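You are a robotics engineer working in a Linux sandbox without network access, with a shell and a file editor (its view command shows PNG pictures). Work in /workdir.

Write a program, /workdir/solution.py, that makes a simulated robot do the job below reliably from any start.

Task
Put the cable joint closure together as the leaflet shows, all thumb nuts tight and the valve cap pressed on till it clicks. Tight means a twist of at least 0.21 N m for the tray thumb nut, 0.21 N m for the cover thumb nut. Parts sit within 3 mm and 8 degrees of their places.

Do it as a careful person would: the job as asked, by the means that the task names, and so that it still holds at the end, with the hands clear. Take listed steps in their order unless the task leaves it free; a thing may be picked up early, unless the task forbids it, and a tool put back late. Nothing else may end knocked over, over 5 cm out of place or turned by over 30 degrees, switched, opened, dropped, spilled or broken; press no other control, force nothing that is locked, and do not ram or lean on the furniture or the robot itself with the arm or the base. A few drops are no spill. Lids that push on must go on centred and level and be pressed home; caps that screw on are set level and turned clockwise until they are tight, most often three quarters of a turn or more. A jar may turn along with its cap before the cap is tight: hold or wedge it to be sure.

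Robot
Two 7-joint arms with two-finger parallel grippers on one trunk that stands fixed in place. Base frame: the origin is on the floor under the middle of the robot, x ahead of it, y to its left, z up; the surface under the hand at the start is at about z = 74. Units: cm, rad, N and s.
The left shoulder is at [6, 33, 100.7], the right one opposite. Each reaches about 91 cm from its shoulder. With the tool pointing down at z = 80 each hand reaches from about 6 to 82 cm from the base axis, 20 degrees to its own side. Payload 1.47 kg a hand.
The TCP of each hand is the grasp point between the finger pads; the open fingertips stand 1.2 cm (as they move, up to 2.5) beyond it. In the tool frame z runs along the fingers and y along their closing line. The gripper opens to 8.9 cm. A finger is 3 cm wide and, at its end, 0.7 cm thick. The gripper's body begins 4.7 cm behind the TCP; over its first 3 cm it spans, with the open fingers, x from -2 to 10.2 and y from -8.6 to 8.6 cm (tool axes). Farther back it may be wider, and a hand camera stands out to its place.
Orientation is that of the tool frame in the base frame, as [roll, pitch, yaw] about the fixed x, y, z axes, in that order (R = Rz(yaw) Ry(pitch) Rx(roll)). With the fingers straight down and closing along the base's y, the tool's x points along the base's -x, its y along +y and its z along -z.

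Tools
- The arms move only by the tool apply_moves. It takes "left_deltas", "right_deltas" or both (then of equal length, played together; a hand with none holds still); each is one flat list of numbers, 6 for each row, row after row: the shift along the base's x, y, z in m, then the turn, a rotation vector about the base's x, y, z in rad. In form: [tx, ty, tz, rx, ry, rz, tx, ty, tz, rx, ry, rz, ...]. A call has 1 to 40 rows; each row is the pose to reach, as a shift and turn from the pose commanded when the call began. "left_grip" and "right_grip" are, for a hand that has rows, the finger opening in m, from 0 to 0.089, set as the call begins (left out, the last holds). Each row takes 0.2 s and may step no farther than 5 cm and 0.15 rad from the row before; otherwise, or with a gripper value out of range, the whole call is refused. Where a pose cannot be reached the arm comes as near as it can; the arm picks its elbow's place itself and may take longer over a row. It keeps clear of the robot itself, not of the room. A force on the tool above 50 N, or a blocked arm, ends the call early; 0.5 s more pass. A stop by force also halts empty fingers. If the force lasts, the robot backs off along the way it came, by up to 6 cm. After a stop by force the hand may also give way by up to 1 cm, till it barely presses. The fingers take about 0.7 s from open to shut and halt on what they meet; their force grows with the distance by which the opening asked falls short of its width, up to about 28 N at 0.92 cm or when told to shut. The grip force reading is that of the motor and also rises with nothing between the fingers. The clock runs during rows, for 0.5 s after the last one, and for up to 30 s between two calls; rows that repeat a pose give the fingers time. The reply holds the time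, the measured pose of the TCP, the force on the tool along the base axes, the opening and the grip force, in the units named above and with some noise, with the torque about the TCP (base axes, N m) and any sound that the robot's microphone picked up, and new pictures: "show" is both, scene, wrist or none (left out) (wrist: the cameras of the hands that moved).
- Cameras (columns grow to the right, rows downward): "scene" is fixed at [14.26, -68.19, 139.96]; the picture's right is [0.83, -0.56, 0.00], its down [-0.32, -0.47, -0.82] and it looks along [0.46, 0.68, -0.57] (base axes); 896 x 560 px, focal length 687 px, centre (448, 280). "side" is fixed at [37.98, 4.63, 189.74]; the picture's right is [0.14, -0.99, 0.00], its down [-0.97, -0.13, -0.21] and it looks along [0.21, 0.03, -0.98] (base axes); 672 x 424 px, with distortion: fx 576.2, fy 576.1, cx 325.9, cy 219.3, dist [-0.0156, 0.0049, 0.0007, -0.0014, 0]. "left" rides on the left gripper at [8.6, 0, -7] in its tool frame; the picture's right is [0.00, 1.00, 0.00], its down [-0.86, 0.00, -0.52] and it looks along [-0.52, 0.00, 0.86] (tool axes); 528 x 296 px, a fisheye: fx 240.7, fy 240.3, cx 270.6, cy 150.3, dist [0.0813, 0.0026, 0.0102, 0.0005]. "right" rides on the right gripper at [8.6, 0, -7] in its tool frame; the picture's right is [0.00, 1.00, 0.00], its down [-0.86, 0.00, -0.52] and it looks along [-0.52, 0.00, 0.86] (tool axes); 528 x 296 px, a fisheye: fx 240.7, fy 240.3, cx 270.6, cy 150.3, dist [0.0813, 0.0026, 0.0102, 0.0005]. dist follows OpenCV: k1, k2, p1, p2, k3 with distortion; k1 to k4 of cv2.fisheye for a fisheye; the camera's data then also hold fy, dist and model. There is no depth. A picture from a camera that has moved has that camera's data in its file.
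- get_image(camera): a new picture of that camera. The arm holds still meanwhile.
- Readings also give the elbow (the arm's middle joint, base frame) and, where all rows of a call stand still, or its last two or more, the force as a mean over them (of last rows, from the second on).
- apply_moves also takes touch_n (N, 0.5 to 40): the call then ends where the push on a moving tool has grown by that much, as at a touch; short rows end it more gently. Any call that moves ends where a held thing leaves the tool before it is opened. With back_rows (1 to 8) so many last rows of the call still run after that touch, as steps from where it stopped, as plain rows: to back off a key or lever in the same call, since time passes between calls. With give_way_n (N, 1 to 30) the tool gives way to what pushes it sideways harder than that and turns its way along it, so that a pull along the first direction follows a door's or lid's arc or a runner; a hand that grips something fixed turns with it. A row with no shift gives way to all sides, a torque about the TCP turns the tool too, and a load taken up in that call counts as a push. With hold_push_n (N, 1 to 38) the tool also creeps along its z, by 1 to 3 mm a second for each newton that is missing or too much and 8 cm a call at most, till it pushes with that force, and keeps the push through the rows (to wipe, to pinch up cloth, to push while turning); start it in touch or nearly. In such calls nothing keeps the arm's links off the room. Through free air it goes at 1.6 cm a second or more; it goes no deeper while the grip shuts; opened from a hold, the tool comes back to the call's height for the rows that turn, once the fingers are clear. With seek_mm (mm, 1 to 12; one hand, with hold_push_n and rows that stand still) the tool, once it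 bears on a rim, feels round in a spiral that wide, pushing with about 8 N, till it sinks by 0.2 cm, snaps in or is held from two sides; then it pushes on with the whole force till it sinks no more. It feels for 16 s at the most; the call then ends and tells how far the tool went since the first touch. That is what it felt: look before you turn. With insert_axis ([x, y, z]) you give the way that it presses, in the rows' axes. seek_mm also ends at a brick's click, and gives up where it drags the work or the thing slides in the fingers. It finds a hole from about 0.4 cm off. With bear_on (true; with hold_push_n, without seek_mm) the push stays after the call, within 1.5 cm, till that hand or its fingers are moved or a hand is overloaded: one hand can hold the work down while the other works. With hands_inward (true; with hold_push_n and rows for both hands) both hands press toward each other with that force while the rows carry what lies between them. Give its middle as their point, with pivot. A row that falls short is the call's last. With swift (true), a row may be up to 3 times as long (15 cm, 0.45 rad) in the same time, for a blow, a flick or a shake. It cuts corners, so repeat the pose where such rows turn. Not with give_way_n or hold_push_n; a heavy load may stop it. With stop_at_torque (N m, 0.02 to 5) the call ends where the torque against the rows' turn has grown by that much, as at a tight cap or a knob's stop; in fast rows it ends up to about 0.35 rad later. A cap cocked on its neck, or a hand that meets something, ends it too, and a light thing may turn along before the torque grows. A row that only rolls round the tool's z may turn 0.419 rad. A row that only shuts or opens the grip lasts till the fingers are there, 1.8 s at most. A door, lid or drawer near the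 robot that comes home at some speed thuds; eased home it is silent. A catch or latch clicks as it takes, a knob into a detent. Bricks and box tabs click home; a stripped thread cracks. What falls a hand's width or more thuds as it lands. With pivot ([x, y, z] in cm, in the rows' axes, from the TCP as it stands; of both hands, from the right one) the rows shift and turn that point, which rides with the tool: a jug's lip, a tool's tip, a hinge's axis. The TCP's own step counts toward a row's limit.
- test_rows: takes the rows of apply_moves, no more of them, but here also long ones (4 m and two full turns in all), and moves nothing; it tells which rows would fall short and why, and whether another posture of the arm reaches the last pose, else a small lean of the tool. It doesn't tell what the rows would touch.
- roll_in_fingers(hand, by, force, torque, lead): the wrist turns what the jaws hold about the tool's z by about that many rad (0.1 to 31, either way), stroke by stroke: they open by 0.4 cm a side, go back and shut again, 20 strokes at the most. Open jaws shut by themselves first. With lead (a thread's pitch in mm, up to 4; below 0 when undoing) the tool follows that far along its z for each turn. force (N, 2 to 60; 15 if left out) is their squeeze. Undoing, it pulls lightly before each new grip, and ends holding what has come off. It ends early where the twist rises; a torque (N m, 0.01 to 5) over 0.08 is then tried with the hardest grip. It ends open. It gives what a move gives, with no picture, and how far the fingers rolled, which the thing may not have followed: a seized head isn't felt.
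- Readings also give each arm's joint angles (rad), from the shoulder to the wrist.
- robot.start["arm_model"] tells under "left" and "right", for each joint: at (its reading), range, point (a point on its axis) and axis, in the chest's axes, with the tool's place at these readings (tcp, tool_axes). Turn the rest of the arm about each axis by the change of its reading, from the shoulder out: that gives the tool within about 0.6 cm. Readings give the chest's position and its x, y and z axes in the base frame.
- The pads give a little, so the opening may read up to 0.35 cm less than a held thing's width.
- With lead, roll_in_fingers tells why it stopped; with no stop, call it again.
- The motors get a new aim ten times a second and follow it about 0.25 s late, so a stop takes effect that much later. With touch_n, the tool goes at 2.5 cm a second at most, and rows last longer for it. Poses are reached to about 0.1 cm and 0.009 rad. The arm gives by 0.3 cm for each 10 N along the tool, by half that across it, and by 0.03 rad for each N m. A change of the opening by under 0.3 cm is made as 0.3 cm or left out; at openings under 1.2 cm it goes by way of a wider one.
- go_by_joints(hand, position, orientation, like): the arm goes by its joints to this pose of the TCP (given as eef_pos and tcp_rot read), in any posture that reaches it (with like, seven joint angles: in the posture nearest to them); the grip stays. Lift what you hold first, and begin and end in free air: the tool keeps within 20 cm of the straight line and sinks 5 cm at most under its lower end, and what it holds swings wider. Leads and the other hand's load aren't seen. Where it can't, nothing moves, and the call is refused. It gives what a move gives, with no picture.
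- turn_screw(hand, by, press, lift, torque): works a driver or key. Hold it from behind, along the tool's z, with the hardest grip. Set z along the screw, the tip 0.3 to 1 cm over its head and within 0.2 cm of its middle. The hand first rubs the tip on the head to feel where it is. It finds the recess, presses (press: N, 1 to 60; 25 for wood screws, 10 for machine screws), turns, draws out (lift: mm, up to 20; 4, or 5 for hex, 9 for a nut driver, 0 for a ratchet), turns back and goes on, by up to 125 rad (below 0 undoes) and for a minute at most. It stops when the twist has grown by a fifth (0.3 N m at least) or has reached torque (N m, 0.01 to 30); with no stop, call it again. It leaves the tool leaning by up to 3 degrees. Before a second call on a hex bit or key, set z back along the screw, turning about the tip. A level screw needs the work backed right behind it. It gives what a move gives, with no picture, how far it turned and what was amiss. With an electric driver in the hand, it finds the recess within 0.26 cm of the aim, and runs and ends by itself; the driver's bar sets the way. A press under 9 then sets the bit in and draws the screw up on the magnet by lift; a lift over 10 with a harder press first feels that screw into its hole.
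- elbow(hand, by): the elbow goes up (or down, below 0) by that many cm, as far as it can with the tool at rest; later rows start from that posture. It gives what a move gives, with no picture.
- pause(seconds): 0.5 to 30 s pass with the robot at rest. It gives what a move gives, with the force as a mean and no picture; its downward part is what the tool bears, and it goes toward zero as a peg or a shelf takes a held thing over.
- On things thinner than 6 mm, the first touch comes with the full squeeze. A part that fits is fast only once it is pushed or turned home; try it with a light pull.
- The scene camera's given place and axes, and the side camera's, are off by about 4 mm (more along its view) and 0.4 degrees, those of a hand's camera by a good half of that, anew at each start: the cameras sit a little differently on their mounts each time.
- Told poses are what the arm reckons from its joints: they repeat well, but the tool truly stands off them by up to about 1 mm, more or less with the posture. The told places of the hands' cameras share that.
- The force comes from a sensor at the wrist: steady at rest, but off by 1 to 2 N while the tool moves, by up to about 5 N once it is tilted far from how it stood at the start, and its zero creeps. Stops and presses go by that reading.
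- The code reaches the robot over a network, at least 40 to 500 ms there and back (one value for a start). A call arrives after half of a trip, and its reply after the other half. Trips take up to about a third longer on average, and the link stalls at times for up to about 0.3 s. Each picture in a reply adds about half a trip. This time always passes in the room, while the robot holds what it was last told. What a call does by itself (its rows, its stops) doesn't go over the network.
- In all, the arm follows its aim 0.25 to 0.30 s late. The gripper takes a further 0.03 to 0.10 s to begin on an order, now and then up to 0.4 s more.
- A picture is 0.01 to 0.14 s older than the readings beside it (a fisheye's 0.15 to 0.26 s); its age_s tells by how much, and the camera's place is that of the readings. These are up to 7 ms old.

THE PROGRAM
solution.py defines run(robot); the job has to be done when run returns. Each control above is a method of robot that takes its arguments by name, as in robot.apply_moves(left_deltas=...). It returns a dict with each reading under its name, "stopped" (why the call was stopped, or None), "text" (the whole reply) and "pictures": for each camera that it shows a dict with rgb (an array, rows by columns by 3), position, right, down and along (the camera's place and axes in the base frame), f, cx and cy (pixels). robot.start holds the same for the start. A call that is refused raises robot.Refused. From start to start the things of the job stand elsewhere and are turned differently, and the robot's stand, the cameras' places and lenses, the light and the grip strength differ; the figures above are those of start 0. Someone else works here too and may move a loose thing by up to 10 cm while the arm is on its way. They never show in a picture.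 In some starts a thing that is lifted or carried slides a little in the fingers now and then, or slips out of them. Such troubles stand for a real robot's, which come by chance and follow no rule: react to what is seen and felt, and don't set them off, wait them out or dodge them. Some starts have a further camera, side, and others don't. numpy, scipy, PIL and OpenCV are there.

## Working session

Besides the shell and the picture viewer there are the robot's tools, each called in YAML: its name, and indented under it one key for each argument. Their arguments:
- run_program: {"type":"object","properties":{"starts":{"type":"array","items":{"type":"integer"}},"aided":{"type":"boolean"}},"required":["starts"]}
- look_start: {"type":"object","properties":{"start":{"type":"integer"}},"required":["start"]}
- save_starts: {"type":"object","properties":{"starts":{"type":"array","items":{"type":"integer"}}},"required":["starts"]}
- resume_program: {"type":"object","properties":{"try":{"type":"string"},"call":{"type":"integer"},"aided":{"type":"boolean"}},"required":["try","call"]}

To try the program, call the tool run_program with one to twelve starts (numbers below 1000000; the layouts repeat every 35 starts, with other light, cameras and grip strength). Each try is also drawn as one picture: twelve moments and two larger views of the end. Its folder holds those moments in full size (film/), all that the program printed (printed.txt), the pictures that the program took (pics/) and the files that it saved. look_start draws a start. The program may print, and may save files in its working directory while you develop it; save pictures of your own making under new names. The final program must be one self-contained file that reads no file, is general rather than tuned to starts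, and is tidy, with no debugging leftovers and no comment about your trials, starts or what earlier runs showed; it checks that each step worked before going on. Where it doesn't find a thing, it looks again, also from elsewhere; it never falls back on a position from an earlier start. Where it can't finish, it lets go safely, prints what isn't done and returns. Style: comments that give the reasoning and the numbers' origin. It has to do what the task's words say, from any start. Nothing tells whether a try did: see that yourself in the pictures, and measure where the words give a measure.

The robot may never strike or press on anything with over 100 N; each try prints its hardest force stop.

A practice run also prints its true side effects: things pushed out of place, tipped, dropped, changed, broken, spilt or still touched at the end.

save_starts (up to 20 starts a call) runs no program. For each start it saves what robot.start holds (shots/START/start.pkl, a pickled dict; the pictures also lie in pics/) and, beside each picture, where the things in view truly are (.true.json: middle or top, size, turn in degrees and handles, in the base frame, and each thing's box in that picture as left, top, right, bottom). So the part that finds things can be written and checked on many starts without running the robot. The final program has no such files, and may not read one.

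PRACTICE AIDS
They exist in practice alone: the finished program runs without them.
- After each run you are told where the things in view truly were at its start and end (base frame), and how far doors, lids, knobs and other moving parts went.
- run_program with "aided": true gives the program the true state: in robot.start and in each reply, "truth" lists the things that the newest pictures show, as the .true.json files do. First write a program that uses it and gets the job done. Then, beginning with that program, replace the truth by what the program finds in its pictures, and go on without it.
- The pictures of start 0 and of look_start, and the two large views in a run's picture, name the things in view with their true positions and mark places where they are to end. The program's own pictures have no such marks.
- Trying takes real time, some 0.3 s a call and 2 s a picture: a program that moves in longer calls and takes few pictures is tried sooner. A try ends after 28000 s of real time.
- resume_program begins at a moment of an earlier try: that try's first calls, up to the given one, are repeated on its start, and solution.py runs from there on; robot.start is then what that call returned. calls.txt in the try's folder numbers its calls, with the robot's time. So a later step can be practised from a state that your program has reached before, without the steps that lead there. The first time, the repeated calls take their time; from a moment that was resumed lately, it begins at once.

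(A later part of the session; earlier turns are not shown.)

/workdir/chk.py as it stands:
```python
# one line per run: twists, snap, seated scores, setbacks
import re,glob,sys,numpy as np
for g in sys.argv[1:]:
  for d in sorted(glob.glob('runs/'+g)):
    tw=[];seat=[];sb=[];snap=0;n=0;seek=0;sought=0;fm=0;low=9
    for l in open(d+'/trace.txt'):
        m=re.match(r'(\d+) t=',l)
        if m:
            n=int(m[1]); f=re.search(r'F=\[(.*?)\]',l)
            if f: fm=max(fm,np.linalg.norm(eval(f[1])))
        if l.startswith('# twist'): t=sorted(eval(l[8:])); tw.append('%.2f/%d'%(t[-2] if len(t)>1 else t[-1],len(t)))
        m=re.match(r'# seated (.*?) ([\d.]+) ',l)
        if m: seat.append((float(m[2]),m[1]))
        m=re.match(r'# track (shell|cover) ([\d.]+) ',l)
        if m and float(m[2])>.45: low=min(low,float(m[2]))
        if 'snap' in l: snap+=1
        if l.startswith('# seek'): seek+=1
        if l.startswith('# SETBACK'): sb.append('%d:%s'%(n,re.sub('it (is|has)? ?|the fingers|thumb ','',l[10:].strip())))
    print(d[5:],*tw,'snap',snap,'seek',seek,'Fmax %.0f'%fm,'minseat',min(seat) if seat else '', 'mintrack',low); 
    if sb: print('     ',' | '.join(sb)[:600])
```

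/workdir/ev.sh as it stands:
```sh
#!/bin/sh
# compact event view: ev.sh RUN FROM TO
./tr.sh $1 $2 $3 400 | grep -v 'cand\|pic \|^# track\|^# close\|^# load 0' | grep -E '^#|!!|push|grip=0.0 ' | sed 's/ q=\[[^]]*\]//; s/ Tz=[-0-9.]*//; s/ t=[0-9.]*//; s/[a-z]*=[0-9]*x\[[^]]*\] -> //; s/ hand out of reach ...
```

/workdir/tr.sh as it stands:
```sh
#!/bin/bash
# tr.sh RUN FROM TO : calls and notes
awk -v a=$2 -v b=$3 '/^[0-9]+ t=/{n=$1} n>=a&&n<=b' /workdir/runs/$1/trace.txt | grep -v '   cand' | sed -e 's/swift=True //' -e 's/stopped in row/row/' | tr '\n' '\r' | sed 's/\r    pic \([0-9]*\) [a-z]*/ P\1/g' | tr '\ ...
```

View /tmp/o.png

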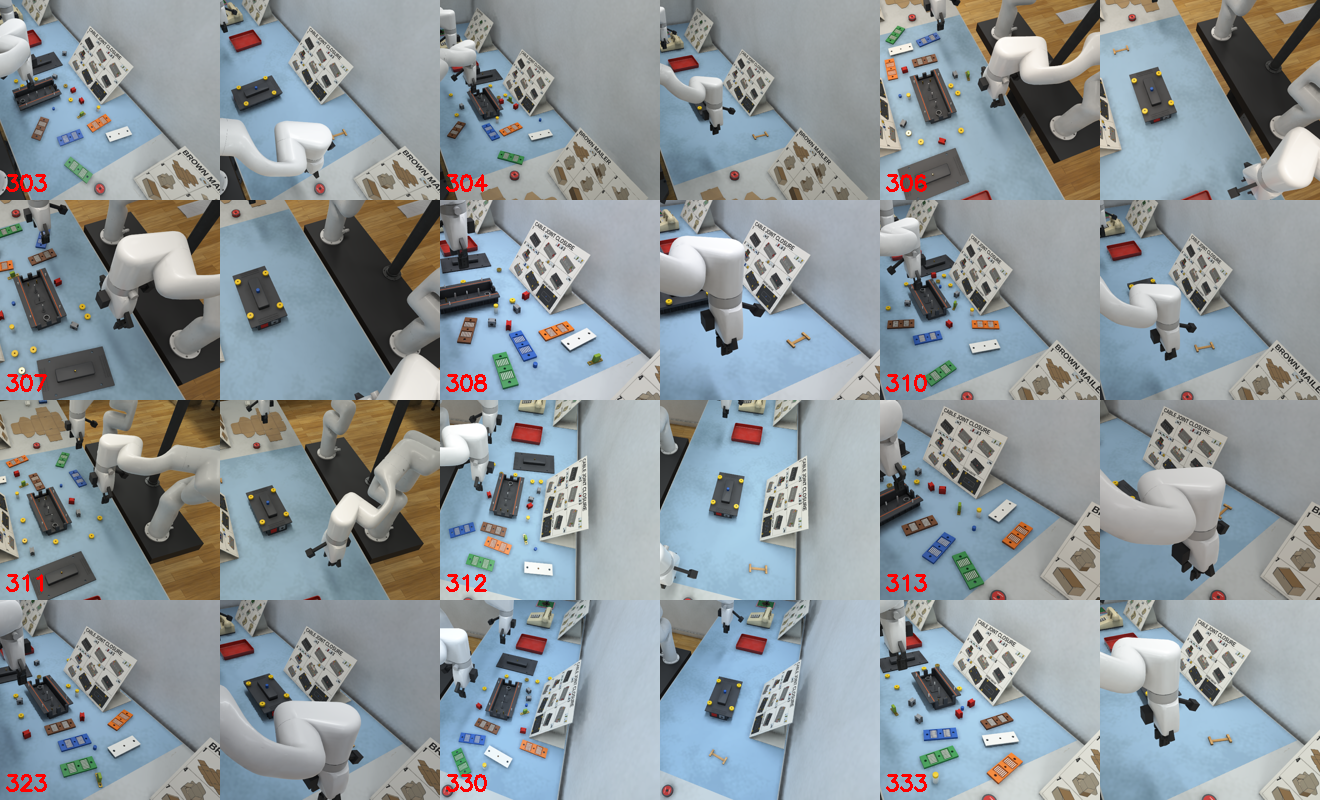

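```bash
cd /workdir && ./ev.sh 021_start313 183 330 200 | grep -v 'grip=0.0 \|# gripped\|hold_push_n=4 \|torque grew' | head -60; grep -n 'track cover 0\.[0-5]\|track shell 0\.[0-5]' runs/021_start313/trace.txt | cut -c1-150
```

```text
# SETBACK cover it is not where it was
187 elbow hand=left by=30 -> p=[67.52,43.61,95.79] F=[-0.2,-0.1,0.3] w=8.86 g=0.1 !! left: row 1
# found again cover <73.61,44.65,74.00 y9.3 t0.0>
# PLAN cover left True 0.700 <73.61,44.65,74.00 y9.3 t0.0> <73.61,44.65,77.26 y9.3 t180.0> <48.09,2.62,83.07 y-1.3 t180.0> 5.000 <48.10,2.62,79.81 y-1.3 t0.0>
# load 4.100
# inhand cover -0.070 [-0.076,-0.014,-0.003] -0.009 0.430 0.467 0.554
198 touch_n=4.0 p=[48.15,2.6,83.09] F=[-0.2,0.3,-1.8] w=5.0 g=27.6 !! row 7 : touch
# touch cover [-0.011,-0.043,-0.008]
199 hold_push_n=10.0 p=[48.25,2.52,83.07] F=[-1.5,0.6,5.0] w=5.0 g=28.3
# pressed cover [0.106,-0.129,-0.028] [-1.5,0.6,5.0]
# seated cover 0.659 [-0.078,0.079,-0.062] [-0.004,-0.002,0.002]
# PLAN nut left True 0.700 <49.12,24.88,74.00 y0.1 t0.0> <49.12,24.88,76.93 y45.1 t180.0> <57.26,9.05,83.48 y43.8 t180.0> 2.700 <57.26,9.05,80.54 y-1.2 t0.0>
# load -0.100
# inhand nut -0.057 [0.048,-0.001,-0.067] 0.040 0.505 0.560 0.593
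# stud [-0.071,-0.068,0.0] 0.499
209 touch_n=4.0 p=[57.38,9.17,84.38] F=[-0.2,-0.2,0.5] w=2.81 g=27.9 !! row 4 : touch
# touch nut [-0.005,0.007,0.87]
210 hold_push_n=6.0 p=[57.48,9.13,84.36] F=[-1.5,0.8,6.0] w=2.81 g=27.9
# push nut [0.095,-0.033,0.85]
211 hold_push_n=6.0 seek_mm=3 p=[57.19,9.14,83.95] F=[0.5,-0.8,0.3] w=2.81 g=27.8 !! the left tool went since the first touch: [-0.3, 0.02, -0.42] / row 8 : it sank and bears again, or is held from tw
# seek nut [-0.195,-0.023,0.44]
# twist [0.16,0.17,0.21,0.23,0.3,0.32]
# seated nut 0.849 [0.007,0.007,0.128] [0.0,0.0,-0.0]
# PLAN nut left True 0.700 <71.44,25.15,74.00 y0.1 t0.0> <71.44,25.15,76.93 y45.1 t180.0> <39.14,-3.87,83.45 y14.5 t179.9> 2.700 <39.13,-3.87,80.51 y-30.5 t0.1>
# inhand nut -0.021 [0.08,-0.001,-0.053] 0.044 0.624 0.626 0.672
# stud [-0.12,0.077,0.0] 0.617
243 touch_n=4.0 p=[39.0,-3.79,84.27] F=[-1.5,0.5,-0.1] w=2.77 g=28.4 !! row 4 : touch
# touch nut [-0.011,-0.009,0.806]
244 hold_push_n=6.0 p=[39.0,-3.8,83.99] F=[-2.0,2.8,6.0] w=2.77 g=28.1
# push nut [-0.011,-0.019,0.526]
# twist [0.13,0.15,0.24,0.24,0.17,0.12,0.08,0.23,0.12,0.28,0.32]
# seated nut 0.818 [0.059,0.017,0.301] [-0.0,-0.002,0.0]
# SETBACK nut it does not seem to be home
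# found again nut <38.93,-3.79,80.40 y102.2 t2.5>
# PLAN nut right True 0.700 <38.93,-3.79,80.40 y102.2 t2.5> <38.95,-3.92,83.33 y-2.8 t177.5> <39.21,-3.95,83.54 y104.5 t179.9> 2.700 <39.20,-3.94,80.61 y-150.5 t0.1>
# twist [0.3,0.35]
# seated nut 0.772 [0.089,-0.092,-0.161] [-0.001,-0.002,0.0]
# PLAN nut left True 0.700 <69.57,10.85,74.00 y0.1 t0.0> <69.57,10.85,76.93 y30.1 t180.0> <39.22,9.29,83.47 y29.2 t179.8> 2.700 <39.21,9.28,80.54 y-0.8 t0.2>
# load -0.200
# inhand nut -0.013 [0.068,-0.004,-0.051] 0.047 0.585 0.568 0.617
# stud [-0.025,0.03,0.0] 0.400
298 touch_n=4.0 p=[39.37,9.52,84.36] F=[0.4,0.6,0.8] w=2.74 g=27.8 !! row 4 : touch
# touch nut [-0.02,0.017,0.868]
299 hold_push_n=6.0 p=[39.47,9.44,84.33] F=[-0.4,0.7,5.6] w=2.74 g=27.6
# push nut [0.08,-0.063,0.838]
300 hold_push_n=6.0 seek_mm=3 p=[39.09,9.51,83.95] F=[-0.1,0.3,0.0] w=2.74 g=28.3 !! the left tool went since the first touch: [-0.38, 0.06, -0.4] / row 8 : it sank and bears again, or is held from tw
# seek nut [-0.3,0.007,0.458]
# twist [0.05,0.05,0.09,0.18,0.21,0.27,0.23,0.36,0.32]
# seated nut 0.832 [0.038,-0.031,0.288] [-0.0,-0.001,0.0]
# PLAN nut left True 0.700 <42.13,16.76,74.00 y0.1 t0.0> <42.13,16.76,76.93 y60.1 t180.0> <57.11,-3.92,83.56 y29.0 t179.9> 2.700 <57.10,-3.92,80.63 y-31.0 t0.1>
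499:# track cover 0.481 <67.48,43.64,74.00 y9.3 t0.0> [-0.617,1.614,0.0]
500:# track cover 0.421 <67.84,43.69,74.01 y9.3 t0.0> [0.359,0.054,0.014]
```

```bash
cd /workdir && grep -B7 -A3 '# seek' runs/021_start308/trace.txt | grep -v 'pic ' | sed 's/ q=\[[^]]*\]//; s/[a-z]*=[0-9]*x\[[^]]*\] -> //' | cut -c1-190 | head -24; ./ev.sh 021_start304 194 208 180
```

```text
# stud [-0.076,-0.084,0.0] 0.546
220 t=621.4 p=[57.58,5.05,85.32] F=[0.4,0.2,-0.1] Tz=-0.01 w=2.72 g=25.6
221 t=622.9 touch_n=4.0 p=[57.6,5.04,84.35] F=[0.5,-0.1,0.2] Tz=-0.02 w=2.72 g=25.7 !! stopped in row 4 (left hand): touch
# touch cover thumb nut [0.044,-0.001,0.862]
222 t=625.1 hold_push_n=6.0 p=[57.65,5.01,84.35] F=[-0.6,0.7,5.7] Tz=-0.02 w=2.72 g=26.0
# push cover thumb nut [0.094,-0.031,0.862]
223 t=632.8 hold_push_n=6.0 seek_mm=3 p=[57.37,5.08,83.95] F=[-0.1,0.3,1.1] Tz=0.0 w=2.72 g=25.8 !! the left tool went since the first touch: [-0.29, 0.07, -0.41] / stopped in row 8 (left ha
# seek cover thumb nut [-0.186,0.039,0.462]
224 t=636.5 hold_push_n=4 p=[57.34,5.05,83.89] F=[-3.3,2.6,4.3] Tz=0.02 w=2.72 g=25.5
225 t=640.7 left_grip=0.037 p=[57.45,5.09,83.79] F=[0.4,0.0,0.1] Tz=-0.02 w=3.72 g=0.0
226 t=644.7 stop_at_torque=0.1 left_grip=0.0225 p=[57.34,5.06,83.68] F=[-0.6,-0.4,0.3] Tz=0.0 w=2.76 g=14.7
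--
# stud [-0.007,0.017,0.0] 0.411
289 t=818.4 p=[39.64,6.52,85.26] F=[0.5,0.0,0.2] Tz=-0.01 w=2.8 g=25.8
290 t=819.9 touch_n=4.0 p=[39.63,6.51,84.37] F=[0.3,0.0,1.0] Tz=-0.01 w=2.8 g=26.3 !! stopped in row 4 (left hand): touch
# touch cover thumb nut [0.026,-0.017,0.839]
291 t=822.1 hold_push_n=6.0 p=[39.66,6.49,84.37] F=[0.0,0.8,6.3] Tz=-0.01 w=2.8 g=25.9
# push cover thumb nut [0.056,-0.037,0.839]
292 t=830.6 hold_push_n=6.0 seek_mm=3 p=[39.27,6.48,83.97] F=[0.5,-0.8,1.2] Tz=-0.02 w=2.8 g=25.3 !! the left tool went since the first touch: [-0.38, 0.0, -0.41] / stopped in row 8 (left ha
# seek cover thumb nut [-0.334,-0.047,0.439]
293 t=834.1 hold_push_n=4 p=[39.35,6.49,83.91] F=[-0.5,0.7,3.5] Tz=0.0 w=2.8 g=26.2
294 t=837.9 left_grip=0.037 p=[39.29,6.47,83.77] F=[0.4,0.0,0.1] Tz=-0.01 w=3.68 g=0.0
295 t=842.8 stop_at_torque=0.1 left_grip=0.0225 p=[39.32,6.5,83.68] F=[0.1,0.8,0.4] Tz=-0.04 w=2.76 g=15.0
195 left_grip=0.0 p=[67.73,30.36,77.31] F=[-0.3,-0.5,1.0] w=5.0 g=28.0
# gripped [-0.023,-0.009,0.02]
# load 3.500
# inhand cover -0.100 [-0.104,0.026,0.005] -0.003 0.498 0.515 0.553
199 touch_n=4.0 p=[56.0,-4.08,83.85] F=[0.3,0.0,-2.5] w=5.0 g=27.7 !! row 7 : touch
# touch cover [0.025,-0.039,0.761]
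200 hold_push_n=10.0 p=[56.15,-4.16,83.8] F=[-0.3,0.0,7.7] w=5.0 g=28.0
# pressed cover [0.184,-0.13,0.711] [-0.3,0.0,7.7]
# seated cover 0.775 [0.084,0.073,0.024] [-0.004,-0.004,-0.005]
# SETBACK cover it does not seem to be home
# found again cover <56.18,-4.03,79.77 y89.8 t0.3>
# PLAN nut left True 0.700 <38.13,16.47,74.00 y0.1 t0.0> <38.13,16.47,76.93 y30.1 t180.0> <49.39,5.01,83.41 y29.9 t179.8> 2.700 <49.40,5.01,80.48 y-0.1 t0.2>
```

run_program:
  starts: [350,351,352,353,354,355,356,357,362,364,372,384]

```text
start 350: the program ran to its end; ended at 1388 s after 466 calls; force stops 0; side effects: none; picture: runs/022_start350/film.png
truly, at the start (base frame, cm): closure shell middle [58.8, 13.0, 77.7], turned -89.0 degrees; cable seal middle [39.9, 24.2, 75.7], turned 11.0 degrees; blanking seal middle [73.6, -10.0, 75.7], turned 50.0 degrees; blanking seal middle [72.3, 18.6, 75.7], turned 164.0 degrees; cable seal middle [70.8, 9.1, 75.7], turned -159.0 degrees; desiccant cartridge middle [39.1, 1.0, 76.3], turned -39.0 degrees; earth link middle [75.1, -40.1, 76.0], turned -135.0 degrees; splice tray middle [56.0, -19.4, 74.5], turned -7.0 degrees; splice tray middle [72.6, -18.8, 74.5], turned -4.0 degrees; splice tray middle [62.3, -35.9, 74.5], turned -178.0 degrees; splice tray middle [58.5, -10.5, 74.5], turned 1.0 degrees; tray lid middle [83.2, -27.8, 75.2], turned 6.0 degrees; closure cover middle [56.2, 45.1, 76.1], turned -6.0 degrees; tray thumb nut middle [84.2, 36.2, 74.8], turned 105.0 degrees; cover thumb nut middle [46.6, 12.6, 74.8], turned -43.0 degrees; cover thumb nut middle [79.6, 42.0, 74.8], turned -49.0 degrees
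truly, at the end (base frame, cm): closure shell middle [59.0, 13.3, 77.7], turned -87.0 degrees; cable seal middle [56.1, 26.1, 78.1], turned 93.0 degrees; blanking seal middle [57.3, 0.2, 78.1], turned 92.0 degrees; blanking seal middle [60.7, 26.3, 78.1], turned 93.0 degrees; cable seal middle [61.9, 0.4, 78.1], turned -86.0 degrees; earth link middle [59.5, 3.5, 76.8], turned -87.0 degrees; splice tray middle [59.0, 13.3, 75.7], turned 92.0 degrees; splice tray middle [59.0, 13.4, 76.7], turned 93.0 degrees; splice tray middle [59.0, 13.3, 77.7], turned -87.0 degrees; splice tray middle [59.0, 13.2, 78.7], turned -87.0 degrees; tray lid middle [59.0, 13.3, 79.4], turned 93.0 degrees; closure cover middle [59.1, 13.3, 81.9], turned -87.0 degrees; tray thumb nut middle [59.0, 13.3, 80.4], turned 110.0 degrees; cover thumb nut middle [52.8, 4.0, 81.3], turned -129.0 degrees; cover thumb nut middle [65.1, 22.6, 81.3], turned -92.0 degrees; cover thumb nut middle [52.0, 22.0, 81.3], turned 47.0 degrees
cable seal: it slipped out of the fingers
cable seal: the fingers did not close on it
tray thumb nut: it slipped out of the fingers

start 351: the program ran to its end; ended at 1125 s after 361 calls; force stops 0; side effects: none; picture: runs/022_start351/film.png
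truly, at the start (base frame, cm): closure shell middle [56.0, -4.0, 77.7], turned -90.0 degrees; cable seal middle [70.5, -15.1, 75.7], turned -48.0 degrees; blanking seal middle [72.1, 0.0, 75.7], turned -81.0 degrees; blanking seal middle [66.1, -24.2, 75.7], turned 46.0 degrees; cable seal middle [44.5, 4.0, 75.7], turned -171.0 degrees; desiccant cartridge middle [49.6, -49.2, 76.3], turned -20.0 degrees; earth link middle [67.2, -1.4, 76.0], turned -162.0 degrees; splice tray middle [37.8, -37.2, 74.5], turned 4.0 degrees; splice tray middle [67.0, -32.2, 74.5], turned 8.0 degrees; splice tray middle [69.9, -52.3, 74.5], turned 172.0 degrees; splice tray middle [39.2, -17.8, 74.5], turned 171.0 degrees; tray lid middle [74.5, -41.5, 75.2], turned -2.0 degrees; closure cover middle [58.6, 33.7, 76.1], turned 11.0 degrees; tray thumb nut middle [69.8, 14.0, 74.8], turned -11.0 degrees; cover thumb nut middle [44.3, 12.7, 74.8], turned 141.0 degrees; cover thumb nut middle [35.5, 7.4, 74.8], turned -21.0 degrees
truly, at the end (base frame, cm): closure shell middle [56.0, -4.0, 77.7], turned -90.0 degrees; cable seal middle [53.7, 9.1, 78.1], turned -90.0 degrees; blanking seal middle [53.6, -17.0, 78.1], turned -90.0 degrees; blanking seal middle [58.3, 9.0, 78.1], turned 90.0 degrees; cable seal middle [58.3, -17.0, 78.1], turned 91.0 degrees; desiccant cartridge middle [56.0, 5.8, 77.1], turned 39.0 degrees; earth link middle [56.0, -13.7, 76.8], turned 90.0 degrees; splice tray middle [56.0, -4.0, 75.7], turned 90.0 degrees; splice tray middle [56.0, -3.9, 76.7], turned 90.0 degrees; splice tray middle [56.0, -3.9, 77.7], turned -90.0 degrees; splice tray middle [56.0, -4.0, 78.7], turned -90.0 degrees; tray lid middle [56.0, -3.9, 79.4], turned 90.0 degrees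; closure cover middle [56.1, -4.1, 81.9], turned -90.0 degrees; tray thumb nut middle [56.0, -4.0, 80.4], turned -75.0 degrees; cover thumb nut middle [49.4, 5.0, 81.3], turned 144.0 degrees; cover thumb nut middle [62.5, -13.0, 81.3], turned -45.0 degrees
cover: it is not where it was
cover thumb nut: it does not seem to be home

start 352: the program ran to its end; ended at 1324 s after 439 calls; force stops 0; side effects: none; picture: runs/022_start352/film.png
truly, at the start (base frame, cm): closure shell middle [55.9, -4.4, 77.7], turned -90.0 degrees; cable seal middle [57.8, 18.3, 75.7], turned -178.0 degrees; blanking seal middle [70.0, 9.0, 75.7], turned 157.0 degrees; blanking seal middle [64.9, 13.0, 75.7], turned -105.0 degrees; cable seal middle [33.3, 5.3, 75.7], turned 145.0 degrees; desiccant cartridge middle [62.4, -27.4, 76.3], turned -69.0 degrees; earth link middle [68.3, -18.6, 76.0], turned 153.0 degrees; splice tray middle [53.5, -37.7, 74.5], turned 25.0 degrees; splice tray middle [70.5, -34.0, 74.5], turned -2.0 degrees; splice tray middle [39.3, -48.1, 74.5], turned -109.0 degrees; splice tray middle [49.4, -25.6, 74.5], turned 13.0 degrees; tray lid middle [79.5, -43.2, 75.2], turned -8.0 degrees; closure cover middle [64.0, 30.8, 76.1], turned -6.0 degrees; tray thumb nut middle [72.5, -9.0, 74.8], turned -163.0 degrees; cover thumb nut middle [40.1, -5.9, 74.8], turned 162.0 degrees; cover thumb nut middle [67.9, 2.4, 74.8], turned 78.0 degrees
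truly, at the end (base frame, cm): closure shell middle [55.8, -4.5, 77.7], turned -90.0 degrees; cable seal middle [53.4, 8.4, 78.1], turned -90.0 degrees; blanking seal middle [58.0, 8.5, 78.1], turned 90.0 degrees; blanking seal middle [53.6, -17.6, 78.1], turned -90.0 degrees; cable seal middle [58.2, -17.5, 78.1], turned 92.0 degrees; desiccant cartridge middle [55.8, 5.3, 77.1], turned -39.0 degrees; earth link middle [55.9, -14.4, 76.8], turned 90.0 degrees; splice tray middle [55.8, -4.4, 75.7], turned 90.0 degrees; splice tray middle [55.8, -4.4, 76.7], turned 90.0 degrees; splice tray middle [55.9, -4.5, 77.7], turned -90.0 degrees; splice tray middle [55.9, -4.5, 78.7], turned 90.0 degrees; tray lid middle [55.9, -4.5, 79.4], turned 90.0 degrees; closure cover middle [55.9, -4.6, 81.9], turned -89.0 degrees; tray thumb nut middle [55.8, -4.5, 80.4], turned 157.0 degrees; cover thumb nut middle [62.4, -13.5, 81.3], turned 140.0 degrees; cover thumb nut middle [49.1, 4.4, 81.3], turned 75.0 degrees
tray thumb nut: it slipped out of the fingers
tray thumb nut: it slipped out of the fingers
tray thumb nut: it slipped out of the fingers

start 353: the program ran to its end; ended at 1085 s after 383 calls; force stops 0; side effects: none; picture: runs/022_start353/film.png
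truly, at the start (base frame, cm): closure shell middle [56.0, 6.0, 77.7], turned -90.0 degrees; cable seal middle [35.4, 23.6, 75.7], turned 54.0 degrees; blanking seal middle [86.3, -19.8, 75.7], turned -15.0 degrees; blanking seal middle [43.2, 2.1, 75.7], turned -86.0 degrees; cable seal middle [40.7, 17.7, 75.7], turned 126.0 degrees; desiccant cartridge middle [49.9, -11.5, 76.3], turned 123.0 degrees; earth link middle [55.4, -16.8, 76.0], turned 10.0 degrees; splice tray middle [42.9, -23.8, 74.5], turned -5.0 degrees; splice tray middle [71.2, -23.9, 74.5], turned -6.0 degrees; splice tray middle [45.2, -38.3, 74.5], turned 21.0 degrees; splice tray middle [38.5, -8.3, 74.5], turned 122.0 degrees; tray lid middle [70.4, -37.6, 75.2], turned 21.0 degrees; closure cover middle [61.5, 39.5, 76.1], turned 0.0 degrees; tray thumb nut middle [71.5, 20.6, 74.8], turned -136.0 degrees; cover thumb nut middle [39.0, 31.0, 74.8], turned -22.0 degrees; cover thumb nut middle [68.6, 11.5, 74.8], turned 40.0 degrees
truly, at the end (base frame, cm): closure shell middle [55.8, 6.0, 77.7], turned -90.0 degrees; cable seal middle [58.2, -6.9, 78.1], turned -90.0 degrees; blanking seal middle [53.6, -7.0, 78.1], turned 90.0 degrees; blanking seal middle [58.1, 19.0, 78.1], turned -90.0 degrees; cable seal middle [53.5, 19.0, 78.1], turned 90.0 degrees; desiccant cartridge middle [55.8, 15.8, 77.1], turned 123.0 degrees; earth link middle [55.9, -3.7, 76.8], turned -90.0 degrees; splice tray middle [55.8, 6.1, 75.7], turned 90.0 degrees; splice tray middle [55.8, 6.1, 76.7], turned 90.0 degrees; splice tray middle [55.9, 6.1, 78.7], turned 90.0 degrees; tray lid middle [55.9, 6.1, 79.4], turned 90.0 degrees; closure cover middle [55.9, 5.9, 81.9], turned -90.0 degrees; tray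 thumb nut middle [55.8, 6.0, 80.4], turned 160.0 degrees; cover thumb nut middle [49.2, 15.0, 81.3], turned -55.0 degrees; cover thumb nut middle [49.2, -3.0, 81.3], turned 35.0 degrees; cover thumb nut middle [62.4, 15.1, 81.3], turned 19.0 degrees
orange tray: it is not where it was

start 354: the program ran to its end; ended at 1144 s after 438 calls; force stops 0; side effects: none; picture: runs/022_start354/film.png
truly, at the start (base frame, cm): closure shell middle [56.0, 6.0, 77.7], turned -90.0 degrees; cable seal middle [71.9, 12.2, 75.7], turned 153.0 degrees; blanking seal middle [68.3, 5.1, 75.7], turned -11.0 degrees; blanking seal middle [31.7, -2.1, 75.7], turned 156.0 degrees; cable seal middle [42.2, 14.1, 75.7], turned -23.0 degrees; desiccant cartridge middle [63.9, -24.0, 76.3], turned 36.0 degrees; earth link middle [68.1, -12.6, 76.0], turned -35.0 degrees; splice tray middle [53.5, -24.0, 74.5], turned 2.0 degrees; splice tray middle [75.3, -23.6, 74.5], turned 172.0 degrees; splice tray middle [44.7, -36.0, 74.5], turned -116.0 degrees; splice tray middle [56.7, -13.7, 74.5], turned -1.0 degrees; tray lid middle [63.2, -36.9, 75.2], turned 4.0 degrees; closure cover middle [61.4, 35.2, 76.1], turned 5.0 degrees; tray thumb nut middle [83.7, 33.3, 74.8], turned -178.0 degrees; cover thumb nut middle [41.5, 0.7, 74.8], turned 141.0 degrees; cover thumb nut middle [73.3, -1.5, 74.8], turned -58.0 degrees
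truly, at the end (base frame, cm): closure shell middle [56.0, 6.0, 77.7], turned -90.0 degrees; cable seal middle [58.3, -7.0, 78.1], turned 90.0 degrees; blanking seal middle [53.7, -7.0, 78.1], turned 90.0 degrees; blanking seal middle [58.3, 19.0, 78.1], turned -90.0 degrees; cable seal middle [53.7, 19.0, 78.1], turned 90.0 degrees; desiccant cartridge middle [56.0, 15.8, 77.1], turned 66.0 degrees; earth link middle [56.1, -3.7, 76.8], turned -90.0 degrees; splice tray middle [55.9, 6.1, 75.7], turned 90.0 degrees; splice tray middle [56.1, 6.0, 76.7], turned -90.0 degrees; splice tray middle [56.0, 6.0, 78.7], turned 90.0 degrees; tray lid middle [56.0, 6.0, 79.4], turned 90.0 degrees; closure cover middle [56.1, 6.0, 81.9], turned -90.0 degrees; tray thumb nut middle [56.0, 6.0, 80.4], turned 118.0 degrees; cover thumb nut middle [49.4, -3.0, 81.3], turned -67.0 degrees; cover thumb nut middle [62.6, 15.0, 81.3], turned -88.0 degrees; cover thumb nut middle [62.6, -3.0, 81.3], turned 14.0 degrees
brown tray: it has slid in the fingers
tray lid: it slipped out of the fingers
tray lid: it slipped out of the fingers
cover thumb nut: it slipped out of the fingers

start 355: the program ran to its end; ended at 1305 s after 455 calls; force stops 0; side effects: none; picture: runs/022_start355/film.png
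truly, at the start (base frame, cm): closure shell middle [56.8, 14.3, 77.7], turned -91.0 degrees; cable seal middle [67.6, 41.0, 75.7], turned -142.0 degrees; blanking seal middle [38.8, 16.0, 75.7], turned 157.0 degrees; blanking seal middle [69.1, 15.2, 75.7], turned 46.0 degrees; cable seal middle [77.8, 28.5, 75.7], turned -170.0 degrees; desiccant cartridge middle [86.7, -33.5, 76.3], turned 108.0 degrees; earth link middle [67.9, -13.2, 76.0], turned -56.0 degrees; splice tray middle [39.0, 4.5, 74.5], turned -74.0 degrees; splice tray middle [59.5, -38.1, 74.5], turned -165.0 degrees; splice tray middle [54.6, -28.1, 74.5], turned -6.0 degrees; splice tray middle [31.5, -16.4, 74.5], turned -7.0 degrees; tray lid middle [71.8, -26.0, 75.2], turned 10.0 degrees; closure cover middle [42.6, 44.6, 76.1], turned -167.0 degrees; tray thumb nut middle [85.0, 38.5, 74.8], turned 64.0 degrees; cover thumb nut middle [41.7, 22.2, 74.8], turned -114.0 degrees; cover thumb nut middle [31.6, 22.7, 74.8], turned -47.0 degrees
truly, at the end (base frame, cm): closure shell middle [56.6, 14.2, 77.7], turned -91.0 degrees; cable seal middle [54.6, 27.3, 78.1], turned -91.0 degrees; blanking seal middle [59.3, 27.2, 78.1], turned -91.0 degrees; blanking seal middle [54.0, 1.3, 78.1], turned 89.0 degrees; cable seal middle [58.6, 1.2, 78.1], turned 90.0 degrees; desiccant cartridge middle [56.9, 24.1, 77.1], turned 73.0 degrees; splice tray middle [56.7, 14.3, 75.7], turned -91.0 degrees; splice tray middle [56.7, 14.3, 76.7], turned -91.0 degrees; splice tray middle [56.7, 14.3, 77.7], turned 89.0 degrees; splice tray middle [56.7, 14.3, 78.7], turned -91.0 degrees; tray lid middle [56.7, 14.3, 79.4], turned 89.0 degrees; closure cover middle [56.7, 14.2, 81.9], turned 89.0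 degrees; tray thumb nut middle [56.6, 14.2, 80.4], turned 30.0 degrees; cover thumb nut middle [49.8, 5.4, 81.3], turned -177.0 degrees; cover thumb nut middle [63.4, 23.1, 81.3], turned -48.0 degrees; cover thumb nut middle [63.0, 5.1, 81.3], turned -177.0 degrees
blanking seal: it is not where it was
cable seal: it has slid in the fingers
blanking seal: it slipped out of the fingers
earth link: it does not seem to be home
blue tray: it does not seem to be home
green tray: it slipped out of the fingers

start 356: the program ran to its end; ended at 900 s after 352 calls; force stops 0; side effects: none; picture: runs/022_start356/film.png
truly, at the start (base frame, cm): closure shell middle [56.0, 6.0, 77.7], turned -90.0 degrees; cable seal middle [68.0, 15.4, 75.7], turned -28.0 degrees; blanking seal middle [68.0, 9.5, 75.7], turned 177.0 degrees; blanking seal middle [57.2, 25.1, 75.7], turned 56.0 degrees; cable seal middle [52.3, 30.2, 75.7], turned -171.0 degrees; desiccant cartridge middle [76.4, -30.8, 76.3], turned -80.0 degrees; earth link middle [69.6, -11.2, 76.0], turned -147.0 degrees; splice tray middle [42.4, -20.8, 74.5], turned 1.0 degrees; splice tray middle [63.3, -22.3, 74.5], turned -17.0 degrees; splice tray middle [44.8, -40.2, 74.5], turned 5.0 degrees; splice tray middle [38.5, -7.4, 74.5], turned -68.0 degrees; tray lid middle [62.5, -34.8, 75.2], turned -7.0 degrees; closure cover middle [70.7, 41.7, 76.1], turned 4.0 degrees; tray thumb nut middle [68.7, 23.4, 74.8], turned -139.0 degrees; cover thumb nut middle [42.4, 8.1, 74.8], turned 84.0 degrees; cover thumb nut middle [33.9, 6.8, 74.8], turned 167.0 degrees
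truly, at the end (base frame, cm): closure shell middle [55.7, 6.0, 77.7], turned -91.0 degrees; cable seal middle [57.9, -7.0, 78.1], turned -91.0 degrees; blanking seal middle [53.3, -6.9, 78.1], turned -92.0 degrees; blanking seal middle [58.1, 19.0, 78.1], turned 90.0 degrees; cable seal middle [53.5, 19.1, 78.1], turned -91.0 degrees; desiccant cartridge middle [55.9, 15.9, 77.1], turned -21.0 degrees; earth link middle [55.7, -3.8, 76.8], turned -91.0 degrees; splice tray middle [55.8, 6.1, 76.7], turned 89.0 degrees; splice tray middle [55.8, 6.0, 77.7], turned 90.0 degrees; splice tray middle [55.8, 6.1, 78.7], turned -90.0 degrees; tray lid middle [55.8, 6.1, 79.4], turned 90.0 degrees; closure cover middle [55.9, 5.9, 81.9], turned -91.0 degrees; tray thumb nut middle [55.7, 6.0, 80.4], turned -170.0 degrees; cover thumb nut middle [49.0, -2.9, 81.3], turned 142.0 degrees; cover thumb nut middle [62.2, -3.0, 81.3], turned 169.0 degrees; cover thumb nut middle [62.4, 15.0, 81.3], turned 169.0 degrees
cover thumb nut: it does not seem to be home

start 357: the program ran to its end; ended at 1505 s after 495 calls; force stops 0; side effects: none; picture: runs/022_start357/film.png
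truly, at the start (base frame, cm): closure shell middle [54.7, -11.9, 77.7], turned -85.0 degrees; cable seal middle [36.3, 1.7, 75.7], turned -56.0 degrees; blanking seal middle [74.3, -16.4, 75.7], turned -108.0 degrees; blanking seal middle [67.3, 0.2, 75.7], turned 166.0 degrees; cable seal middle [68.3, -13.6, 75.7], turned 114.0 degrees; desiccant cartridge middle [32.4, -15.8, 76.3], turned -5.0 degrees; earth link middle [69.9, -26.4, 76.0], turned -52.0 degrees; splice tray middle [43.6, -41.7, 74.5], turned -14.0 degrees; splice tray middle [76.7, -36.9, 74.5], turned -3.0 degrees; splice tray middle [52.1, -52.4, 74.5], turned 8.0 degrees; splice tray middle [56.2, -32.0, 74.5], turned -3.0 degrees; tray lid middle [73.9, -49.6, 75.2], turned -11.0 degrees; closure cover middle [54.6, 26.6, 76.1], turned -21.0 degrees; tray thumb nut middle [74.1, 13.7, 74.8], turned 84.0 degrees; cover thumb nut middle [66.4, 10.7, 74.8], turned 5.0 degrees; cover thumb nut middle [48.2, 10.0, 74.8], turned -24.0 degrees
truly, at the end (base frame, cm): closure shell middle [50.0, -8.0, 77.7], turned -74.0 degrees; cable seal middle [55.9, -19.9, 78.1], turned -73.0 degrees; blanking seal middle [51.5, -21.2, 78.1], turned -74.0 degrees; blanking seal middle [48.5, 5.1, 78.1], turned 106.0 degrees; cable seal middle [44.1, 3.7, 78.1], turned 106.0 degrees; desiccant cartridge middle [47.3, 1.4, 77.1], turned 10.0 degrees; earth link middle [52.8, -17.5, 76.8], turned -73.0 degrees; splice tray middle [50.1, -8.1, 75.7], turned 107.0 degrees; splice tray middle [50.0, -8.0, 76.7], turned -73.0 degrees; splice tray middle [50.0, -8.0, 77.7], turned 107.0 degrees; splice tray middle [50.0, -8.0, 78.7], turned 106.0 degrees; tray lid middle [50.0, -8.0, 79.4], turned 106.0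 degrees; closure cover middle [50.1, -8.1, 81.9], turned -74.0 degrees; tray thumb nut middle [50.0, -8.0, 80.4], turned 34.0 degrees; cover thumb nut middle [46.2, -18.5, 81.3], turned -23.0 degrees; cover thumb nut middle [58.9, -14.8, 81.3], turned -73.0 degrees
cable seal: it is not where it was
orange tray: it has slid in the fingers
orange tray: it slipped out of the fingers
orange tray: it slipped out of the fingers
orange tray: the right hand met something
orange tray: the right hand met something
orange tray: the right hand met something
orange tray: it slipped out of the fingers
orange tray: the shell is nowhere to be seen
orange tray: the shell is nowhere to be seen
orange tray: the shell is nowhere to be seen
orange tray: it has slid in the fingers

start 362: the program ran to its end; ended at 1087 s after 397 calls; force stops 0; side effects: none; picture: runs/022_start362/film.png
truly, at the start (base frame, cm): closure shell middle [56.0, -4.0, 77.7], turned -90.0 degrees; cable seal middle [43.2, 20.8, 75.7], turned -168.0 degrees; blanking seal middle [34.2, -5.7, 75.7], turned 167.0 degrees; blanking seal middle [85.7, -32.9, 75.7], turned 159.0 degrees; cable seal middle [63.2, 21.4, 75.7], turned 95.0 degrees; desiccant cartridge middle [79.6, -50.4, 76.3], turned 81.0 degrees; earth link middle [69.5, 2.0, 76.0], turned -107.0 degrees; splice tray middle [54.4, -37.1, 74.5], turned -1.0 degrees; splice tray middle [72.7, -32.2, 74.5], turned -8.0 degrees; splice tray middle [56.0, -53.7, 74.5], turned 9.0 degrees; splice tray middle [46.6, -26.8, 74.5], turned 18.0 degrees; tray lid middle [71.0, -42.0, 75.2], turned 9.0 degrees; closure cover middle [58.4, 35.4, 76.1], turned -3.0 degrees; tray thumb nut middle [70.6, -16.4, 74.8], turned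 -120.0 degrees; cover thumb nut middle [43.8, 1.3, 74.8], turned -86.0 degrees; cover thumb nut middle [70.4, 10.1, 74.8], turned 36.0 degrees
truly, at the end (base frame, cm): closure shell middle [55.9, -4.1, 77.7], turned -90.0 degrees; cable seal middle [58.2, -17.2, 78.1], turned 90.0 degrees; blanking seal middle [58.2, 8.9, 78.1], turned 90.0 degrees; blanking seal middle [53.6, -17.1, 78.1], turned 89.0 degrees; cable seal middle [53.6, 8.9, 78.1], turned 90.0 degrees; desiccant cartridge middle [55.9, 5.7, 77.1], turned 21.0 degrees; earth link middle [56.0, -13.9, 76.8], turned -90.0 degrees; splice tray middle [56.0, -4.1, 75.7], turned 90.0 degrees; splice tray middle [56.0, -4.1, 76.7], turned 90.0 degrees; splice tray middle [56.0, -4.1, 77.7], turned 90.0 degrees; splice tray middle [56.0, -4.0, 78.7], turned 90.0 degrees; tray lid middle [56.0, -4.0, 79.4], turned 90.0 degrees; closure cover middle [55.9, -4.2, 81.9], turned -90.0 degrees; tray thumb nut middle [55.9, -4.1, 80.4], turned -121.0 degrees; cover thumb nut middle [62.5, 4.9, 81.3], turned 180.0 degrees; cover thumb nut middle [62.5, -13.1, 81.3], turned 32.0 degrees
cable seal: it is not where it was

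start 364: the program ran to its end; ended at 1175 s after 393 calls; force stops 0; side effects: none; picture: runs/022_start364/film.png
truly, at the start (base frame, cm): closure shell middle [61.0, 1.0, 77.7], turned -90.0 degrees; cable seal middle [76.5, 15.7, 75.7], turned 175.0 degrees; blanking seal middle [74.6, 3.2, 75.7], turned -35.0 degrees; blanking seal middle [87.0, -28.3, 75.7], turned -160.0 degrees; cable seal middle [60.6, 17.7, 75.7], turned 20.0 degrees; desiccant cartridge middle [92.2, -32.9, 76.3], turned 134.0 degrees; earth link middle [44.3, -3.8, 76.0], turned 1.0 degrees; splice tray middle [57.4, -30.2, 74.5], turned -6.0 degrees; splice tray middle [75.2, -28.1, 74.5], turned 17.0 degrees; splice tray middle [56.3, -42.9, 74.5], turned -97.0 degrees; splice tray middle [59.1, -21.3, 74.5], turned -4.0 degrees; tray lid middle [79.3, -38.4, 75.2], turned 5.0 degrees; closure cover middle [60.1, 36.0, 76.1], turned -6.0 degrees; tray thumb nut middle [49.2, 10.5, 74.8], turned 15.0 degrees; cover thumb nut middle [48.0, 17.5, 74.8], turned 15.0 degrees; cover thumb nut middle [46.9, 3.6, 74.8], turned 163.0 degrees
truly, at the end (base frame, cm): closure shell middle [60.8, 1.1, 77.7], turned -90.0 degrees; cable seal middle [63.2, -12.0, 78.1], turned -90.0 degrees; blanking seal middle [63.1, 14.1, 78.1], turned -90.0 degrees; blanking seal middle [58.6, -12.0, 78.1], turned -90.0 degrees; cable seal middle [58.5, 14.1, 78.1], turned 90.0 degrees; desiccant cartridge middle [60.9, 10.8, 77.1], turned -107.0 degrees; earth link middle [61.0, -8.7, 76.8], turned -90.0 degrees; splice tray middle [60.9, 1.0, 75.7], turned 90.0 degrees; splice tray middle [60.9, 1.1, 76.7], turned 90.0 degrees; splice tray middle [60.9, 1.1, 77.7],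 turned -90.0 degrees; splice tray middle [60.9, 1.1, 78.7], turned 90.0 degrees; tray lid middle [60.9, 1.0, 79.4], turned 90.0 degrees; closure cover middle [61.0, 1.0, 81.9], turned -90.0 degrees; tray thumb nut middle [60.8, 1.1, 80.4], turned 11.0 degrees; cover thumb nut middle [67.4, 10.1, 81.3], turned 13.0 degrees; cover thumb nut middle [67.5, -7.9, 81.3], turned 105.0 degrees
blanking seal: it is not where it was

start 372: the program ran to its end; ended at 1143 s after 388 calls; force stops 0; side effects: none; picture: runs/022_start372/film.png
truly, at the start (base frame, cm): closure shell middle [58.6, -8.6, 77.7], turned -89.0 degrees; cable seal middle [43.4, -10.5, 75.7], turned 178.0 degrees; blanking seal middle [73.4, -10.5, 75.7], turned -111.0 degrees; blanking seal middle [74.2, -23.7, 75.7], turned -140.0 degrees; cable seal middle [45.6, -3.0, 75.7], turned -149.0 degrees; desiccant cartridge middle [77.1, -53.3, 76.3], turned 22.0 degrees; earth link middle [64.0, -28.3, 76.0], turned 89.0 degrees; splice tray middle [30.7, -12.4, 74.5], turned -88.0 degrees; splice tray middle [68.3, -39.5, 74.5], turned 7.0 degrees; splice tray middle [56.6, -57.3, 74.5], turned 1.0 degrees; splice tray middle [41.5, -34.2, 74.5], turned -46.0 degrees; tray lid middle [71.0, -47.5, 75.2], turned 0.0 degrees; closure cover middle [62.5, 29.0, 76.1], turned 9.0 degrees; tray thumb nut middle [54.4, 10.5, 74.8], turned -17.0 degrees; cover thumb nut middle [73.1, -5.2, 74.8], turned 45.0 degrees; cover thumb nut middle [43.5, 12.1, 74.8], turned 62.0 degrees
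truly, at the end (base frame, cm): closure shell middle [58.5, -8.8, 77.7], turned -90.0 degrees; cable seal middle [56.2, 4.2, 78.1], turned 90.0 degrees; blanking seal middle [56.3, -21.8, 78.1], turned -91.0 degrees; blanking seal middle [60.8, 4.2, 78.1], turned -90.0 degrees; cable seal middle [60.9, -21.8, 78.1], turned 91.0 degrees; desiccant cartridge middle [58.5, 1.1, 77.1], turned -38.0 degrees; earth link middle [58.6, -18.6, 76.8], turned 90.0 degrees; splice tray middle [58.6, -8.7, 75.7], turned -90.0 degrees; splice tray middle [58.6, -8.7, 76.7], turned 90.0 degrees; splice tray middle [58.6, -8.7, 77.7], turned 90.0 degrees; splice tray middle [58.6, -8.7, 78.7], turned 90.0 degrees; tray lid middle [58.6, -8.7, 79.4], turned 90.0 degrees; closure cover middle [58.6, -8.8, 81.9], turned -90.0 degrees; tray thumb nut middle [58.5, -8.8, 80.4], turned -46.0 degrees; cover thumb nut middle [65.1, 0.3, 81.3], turned 23.0 degrees; cover thumb nut middle [51.9, 0.2, 81.3], turned 31.0 degrees
earth link: it does not seem to be home
tray lid: it slipped out of the fingers

start 384: the program ran to its end; ended at 547 s after 153 calls; force stops 0; side effects: none; picture: runs/022_start384/film.png
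truly, at the start (base frame, cm): closure shell middle [56.0, -9.0, 77.7], turned -90.0 degrees; cable seal middle [73.4, 1.6, 75.7], turned 8.0 degrees; blanking seal middle [42.0, -17.1, 75.7], turned -66.0 degrees; blanking seal middle [83.0, -37.5, 75.7], turned -138.0 degrees; cable seal middle [42.1, -10.1, 75.7], turned -149.0 degrees; desiccant cartridge middle [33.4, -25.4, 76.3], turned -9.0 degrees; earth link middle [71.5, -19.4, 76.0], turned -57.0 degrees; splice tray middle [45.0, -40.1, 74.5], turned -171.0 degrees; splice tray middle [72.5, -31.5, 74.5], turned 87.0 degrees; splice tray middle [57.1, -48.5, 74.5], turned -92.0 degrees; splice tray middle [52.2, -29.0, 74.5], turned -166.0 degrees; tray lid middle [78.3, -48.2, 75.2], turned -34.0 degrees; closure cover middle [43.8, 25.2, 76.1], turned -1.0 degrees; tray thumb nut middle [62.7, 18.9, 74.8], turned 16.0 degrees; cover thumb nut middle [68.2, -8.7, 74.8], turned -126.0 degrees; cover thumb nut middle [38.9, -3.6, 74.8], turned 73.0 degrees
truly, at the end (base frame, cm): closure shell middle [56.0, -9.0, 77.7], turned -90.0 degrees; cable seal middle [58.4, -22.1, 78.1], turned 90.0 degrees; blanking seal middle [58.3, 4.0, 78.1], turned -90.0 degrees; blanking seal middle [53.8, -22.1, 78.1], turned 90.0 degrees; cable seal middle [53.7, 4.0, 78.1], turned -90.0 degrees; desiccant cartridge middle [56.0, 0.8, 77.1], turned 21.0 degrees; earth link middle [56.1, -18.8, 76.8], turned -90.0 degrees; splice tray middle [58.6, -9.4, 77.5], turned -90.0 degrees; splice tray middle [72.5, -31.5, 74.5], turned 87.0 degrees; splice tray middle [57.1, -48.5, 74.5], turned -92.0 degrees; splice tray middle [52.2, -29.0, 74.5], turned -166.0 degrees; tray lid middle [78.3, -48.2, 75.2], turned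 -34.0 degrees; closure cover middle [43.8, 25.2, 76.1], turned -1.0 degrees; tray thumb nut middle [62.7, 18.9, 74.8], turned 16.0 degrees; cover thumb nut middle [68.2, -8.7, 74.8], turned -126.0 degrees; cover thumb nut middle [38.9, -3.6, 74.8], turned 73.0 degrees
blue tray: it has slid in the fingers
blue tray: it slipped out of the fingers
blue tray: it slipped out of the fingers
blue tray: no hand can get at it
blue tray: no hand can get at it
blue tray: no hand can get at it
blue tray: no hand can get at it
blue tray: no hand can get at it
blue tray: no hand can get at it
blue tray: no hand can get at it
blue tray: no hand can get at it
blue tray: no hand can get at it
blue tray: no hand can get at it
blue tray: no hand can get at it
Stopped: the blue tray would not go to its place.
Not fitted: blue tray, orange tray, green tray, brown tray, tray lid, tray thumb nut, cover, cover thumb nut, cover thumb nut, cover thumb nut, cover thumb nut, valve cap.
```

```bash
cd /workdir && python3 chk.py '022*' | grep -v '^   ' | cut -c1-150; ./ev.sh 022_start384 96 153 200 | grep -v 'no hand\|elbow' | head -40
```

```text
022_start350 0.36/15 0.33/11 0.28/8 0.29/8 0.32/14 snap 1 seek 0 Fmax 30 minseat (0.623, 'cartridge') mintrack 0.625
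022_start351 0.35/9 0.28/10 0.28/9 0.33/10 0.37/9 snap 1 seek 0 Fmax 29 minseat (0.63, 'cover') mintrack 0.492
022_start352 0.28/24 0.34/7 0.28/8 0.28/5 0.32/12 snap 1 seek 0 Fmax 30 minseat (0.641, 'cartridge') mintrack 0.666
022_start353 0.31/13 0.28/10 0.33/15 0.30/11 0.30/7 snap 1 seek 0 Fmax 29 minseat (0.679, 'cartridge') mintrack 0.734
022_start354 0.30/29 0.33/5 0.29/11 0.30/7 0.28/11 snap 1 seek 0 Fmax 29 minseat (0.644, 'cartridge') mintrack 0.713
022_start355 0.30/12 0.29/7 0.30/9 0.29/8 0.29/10 snap 1 seek 0 Fmax 31 minseat (0.678, 'earth link') mintrack 0.664
022_start356 0.30/14 0.28/6 0.30/10 0.28/6 0.28/13 snap 1 seek 0 Fmax 28 minseat (0.668, 'cartridge') mintrack 0.748
022_start357 0.31/10 0.28/6 0.43/10 0.28/8 0.31/14 snap 1 seek 0 Fmax 31 minseat (0.668, 'cartridge') mintrack 0.706
022_start362 0.32/8 0.30/13 0.40/12 0.29/9 0.34/9 snap 1 seek 0 Fmax 29 minseat (0.684, 'earth link') mintrack 0.699
022_start364 0.29/14 0.30/5 0.29/11 0.30/13 0.32/7 snap 1 seek 0 Fmax 29 minseat (0.695, 'cover') mintrack 0.666
022_start372 0.30/14 0.35/14 0.28/10 0.33/4 0.37/12 snap 1 seek 1 Fmax 30 minseat (0.646, 'valve cap') mintrack 0.657
022_start384 snap 0 seek 0 Fmax 29 minseat (0.66, 'cartridge') mintrack 0.781
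# inhand earth link 0.062 [-0.024,0.013,0.06] -0.038 0.556 0.623 0.624
98 touch_n=4.0 p=[55.88,-18.79,80.13] F=[0.3,0.3,0.6] w=1.19 g=27.2 !! row 9 : touch
# touch earth link [0.061,-0.025,0.297]
99 hold_push_n=12.0 p=[55.91,-18.78,80.11] F=[-3.0,-1.6,11.4] w=1.19 g=27.9
# pressed earth link [0.074,-0.027,0.276] [-3.0,-1.6,11.4]
# seated earth link 0.673 [0.035,-0.001,-0.021] [-0.0,0.002,-0.001]
# PLAN blue tray right True 0.700 <44.99,-40.12,74.00 y8.6 t0.0> <44.99,-40.12,76.38 y8.6 t180.0> <55.94,-9.03,77.54 y90.1 t179.7> 5.400 <55.95,-9.03,75.16 y90.1 t0.3>
105 right_grip=0.0 p=[44.94,-40.04,76.38] F=[0.1,0.2,0.4] w=5.41 g=27.8
# gripped 0.010 [-0.014,0.039,0.007]
# inhand blue tray 0.052 [0.081,-0.114,0.173] 0.036 0.179 0.280 0.561
# SETBACK blue tray it has slid in the fingers
# inhand blue tray -0.033 [-0.143,0.122,0.355] -0.044 0.435 0.466 0.884
109 touch_n=4.0 p=[40.48,-50.04,86.39] F=[0.4,-0.2,0.3] w=0.0 g=3.5 !! heard: thud / row 6 : the held thing left the tool
# SETBACK blue tray it slipped out of the fingers
# found again blue tray <40.48,-50.23,74.00 y-29.8 t0.0>
# PLAN blue tray right True 0.700 <40.48,-50.23,74.00 y-29.8 t0.0> <40.48,-50.23,76.38 y-29.8 t180.0> <55.94,-9.03,77.54 y90.1 t179.7> 5.400 <55.95,-9.03,75.16 y90.1 t0.3>
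117 right_grip=0.0 p=[40.44,-50.25,76.36] F=[0.5,0.0,0.6] w=5.41 g=27.9
# gripped 0.010 [0.006,-0.043,-0.005]
119 p=[55.94,-6.86,89.0] F=[0.2,0.0,-0.1] w=0.0 g=3.4 !! row 12 : the held thing left the tool P55
# SETBACK blue tray it slipped out of the fingers
# found again blue tray <58.22,-9.41,77.86 y90.1 t133.3>
# found again blue tray <58.23,-9.42,77.89 y-89.9 t133.3>
# found again blue tray <58.21,-9.42,77.89 y-89.8 t133.3>
# found again blue tray <58.36,-9.32,77.67 y90.1 t137.8>
# found again blue tray <58.57,-9.32,77.52 y90.2 t144.0>
# found again blue tray <58.24,-9.43,77.87 y90.1 t133.3>
# found again blue tray <58.23,-9.40,77.88 y-89.9 t133.2>
# found again blue tray <58.45,-9.36,77.66 y90.2 t140.1>
# found again blue tray <58.21,-9.43,77.90 y90.1 t133.2>
# found again blue tray <58.46,-9.33,77.67 y90.2 t139.6>
# found again blue tray <58.24,-9.43,77.87 y90.1 t133.2>
# END 547.400 1238.380
```

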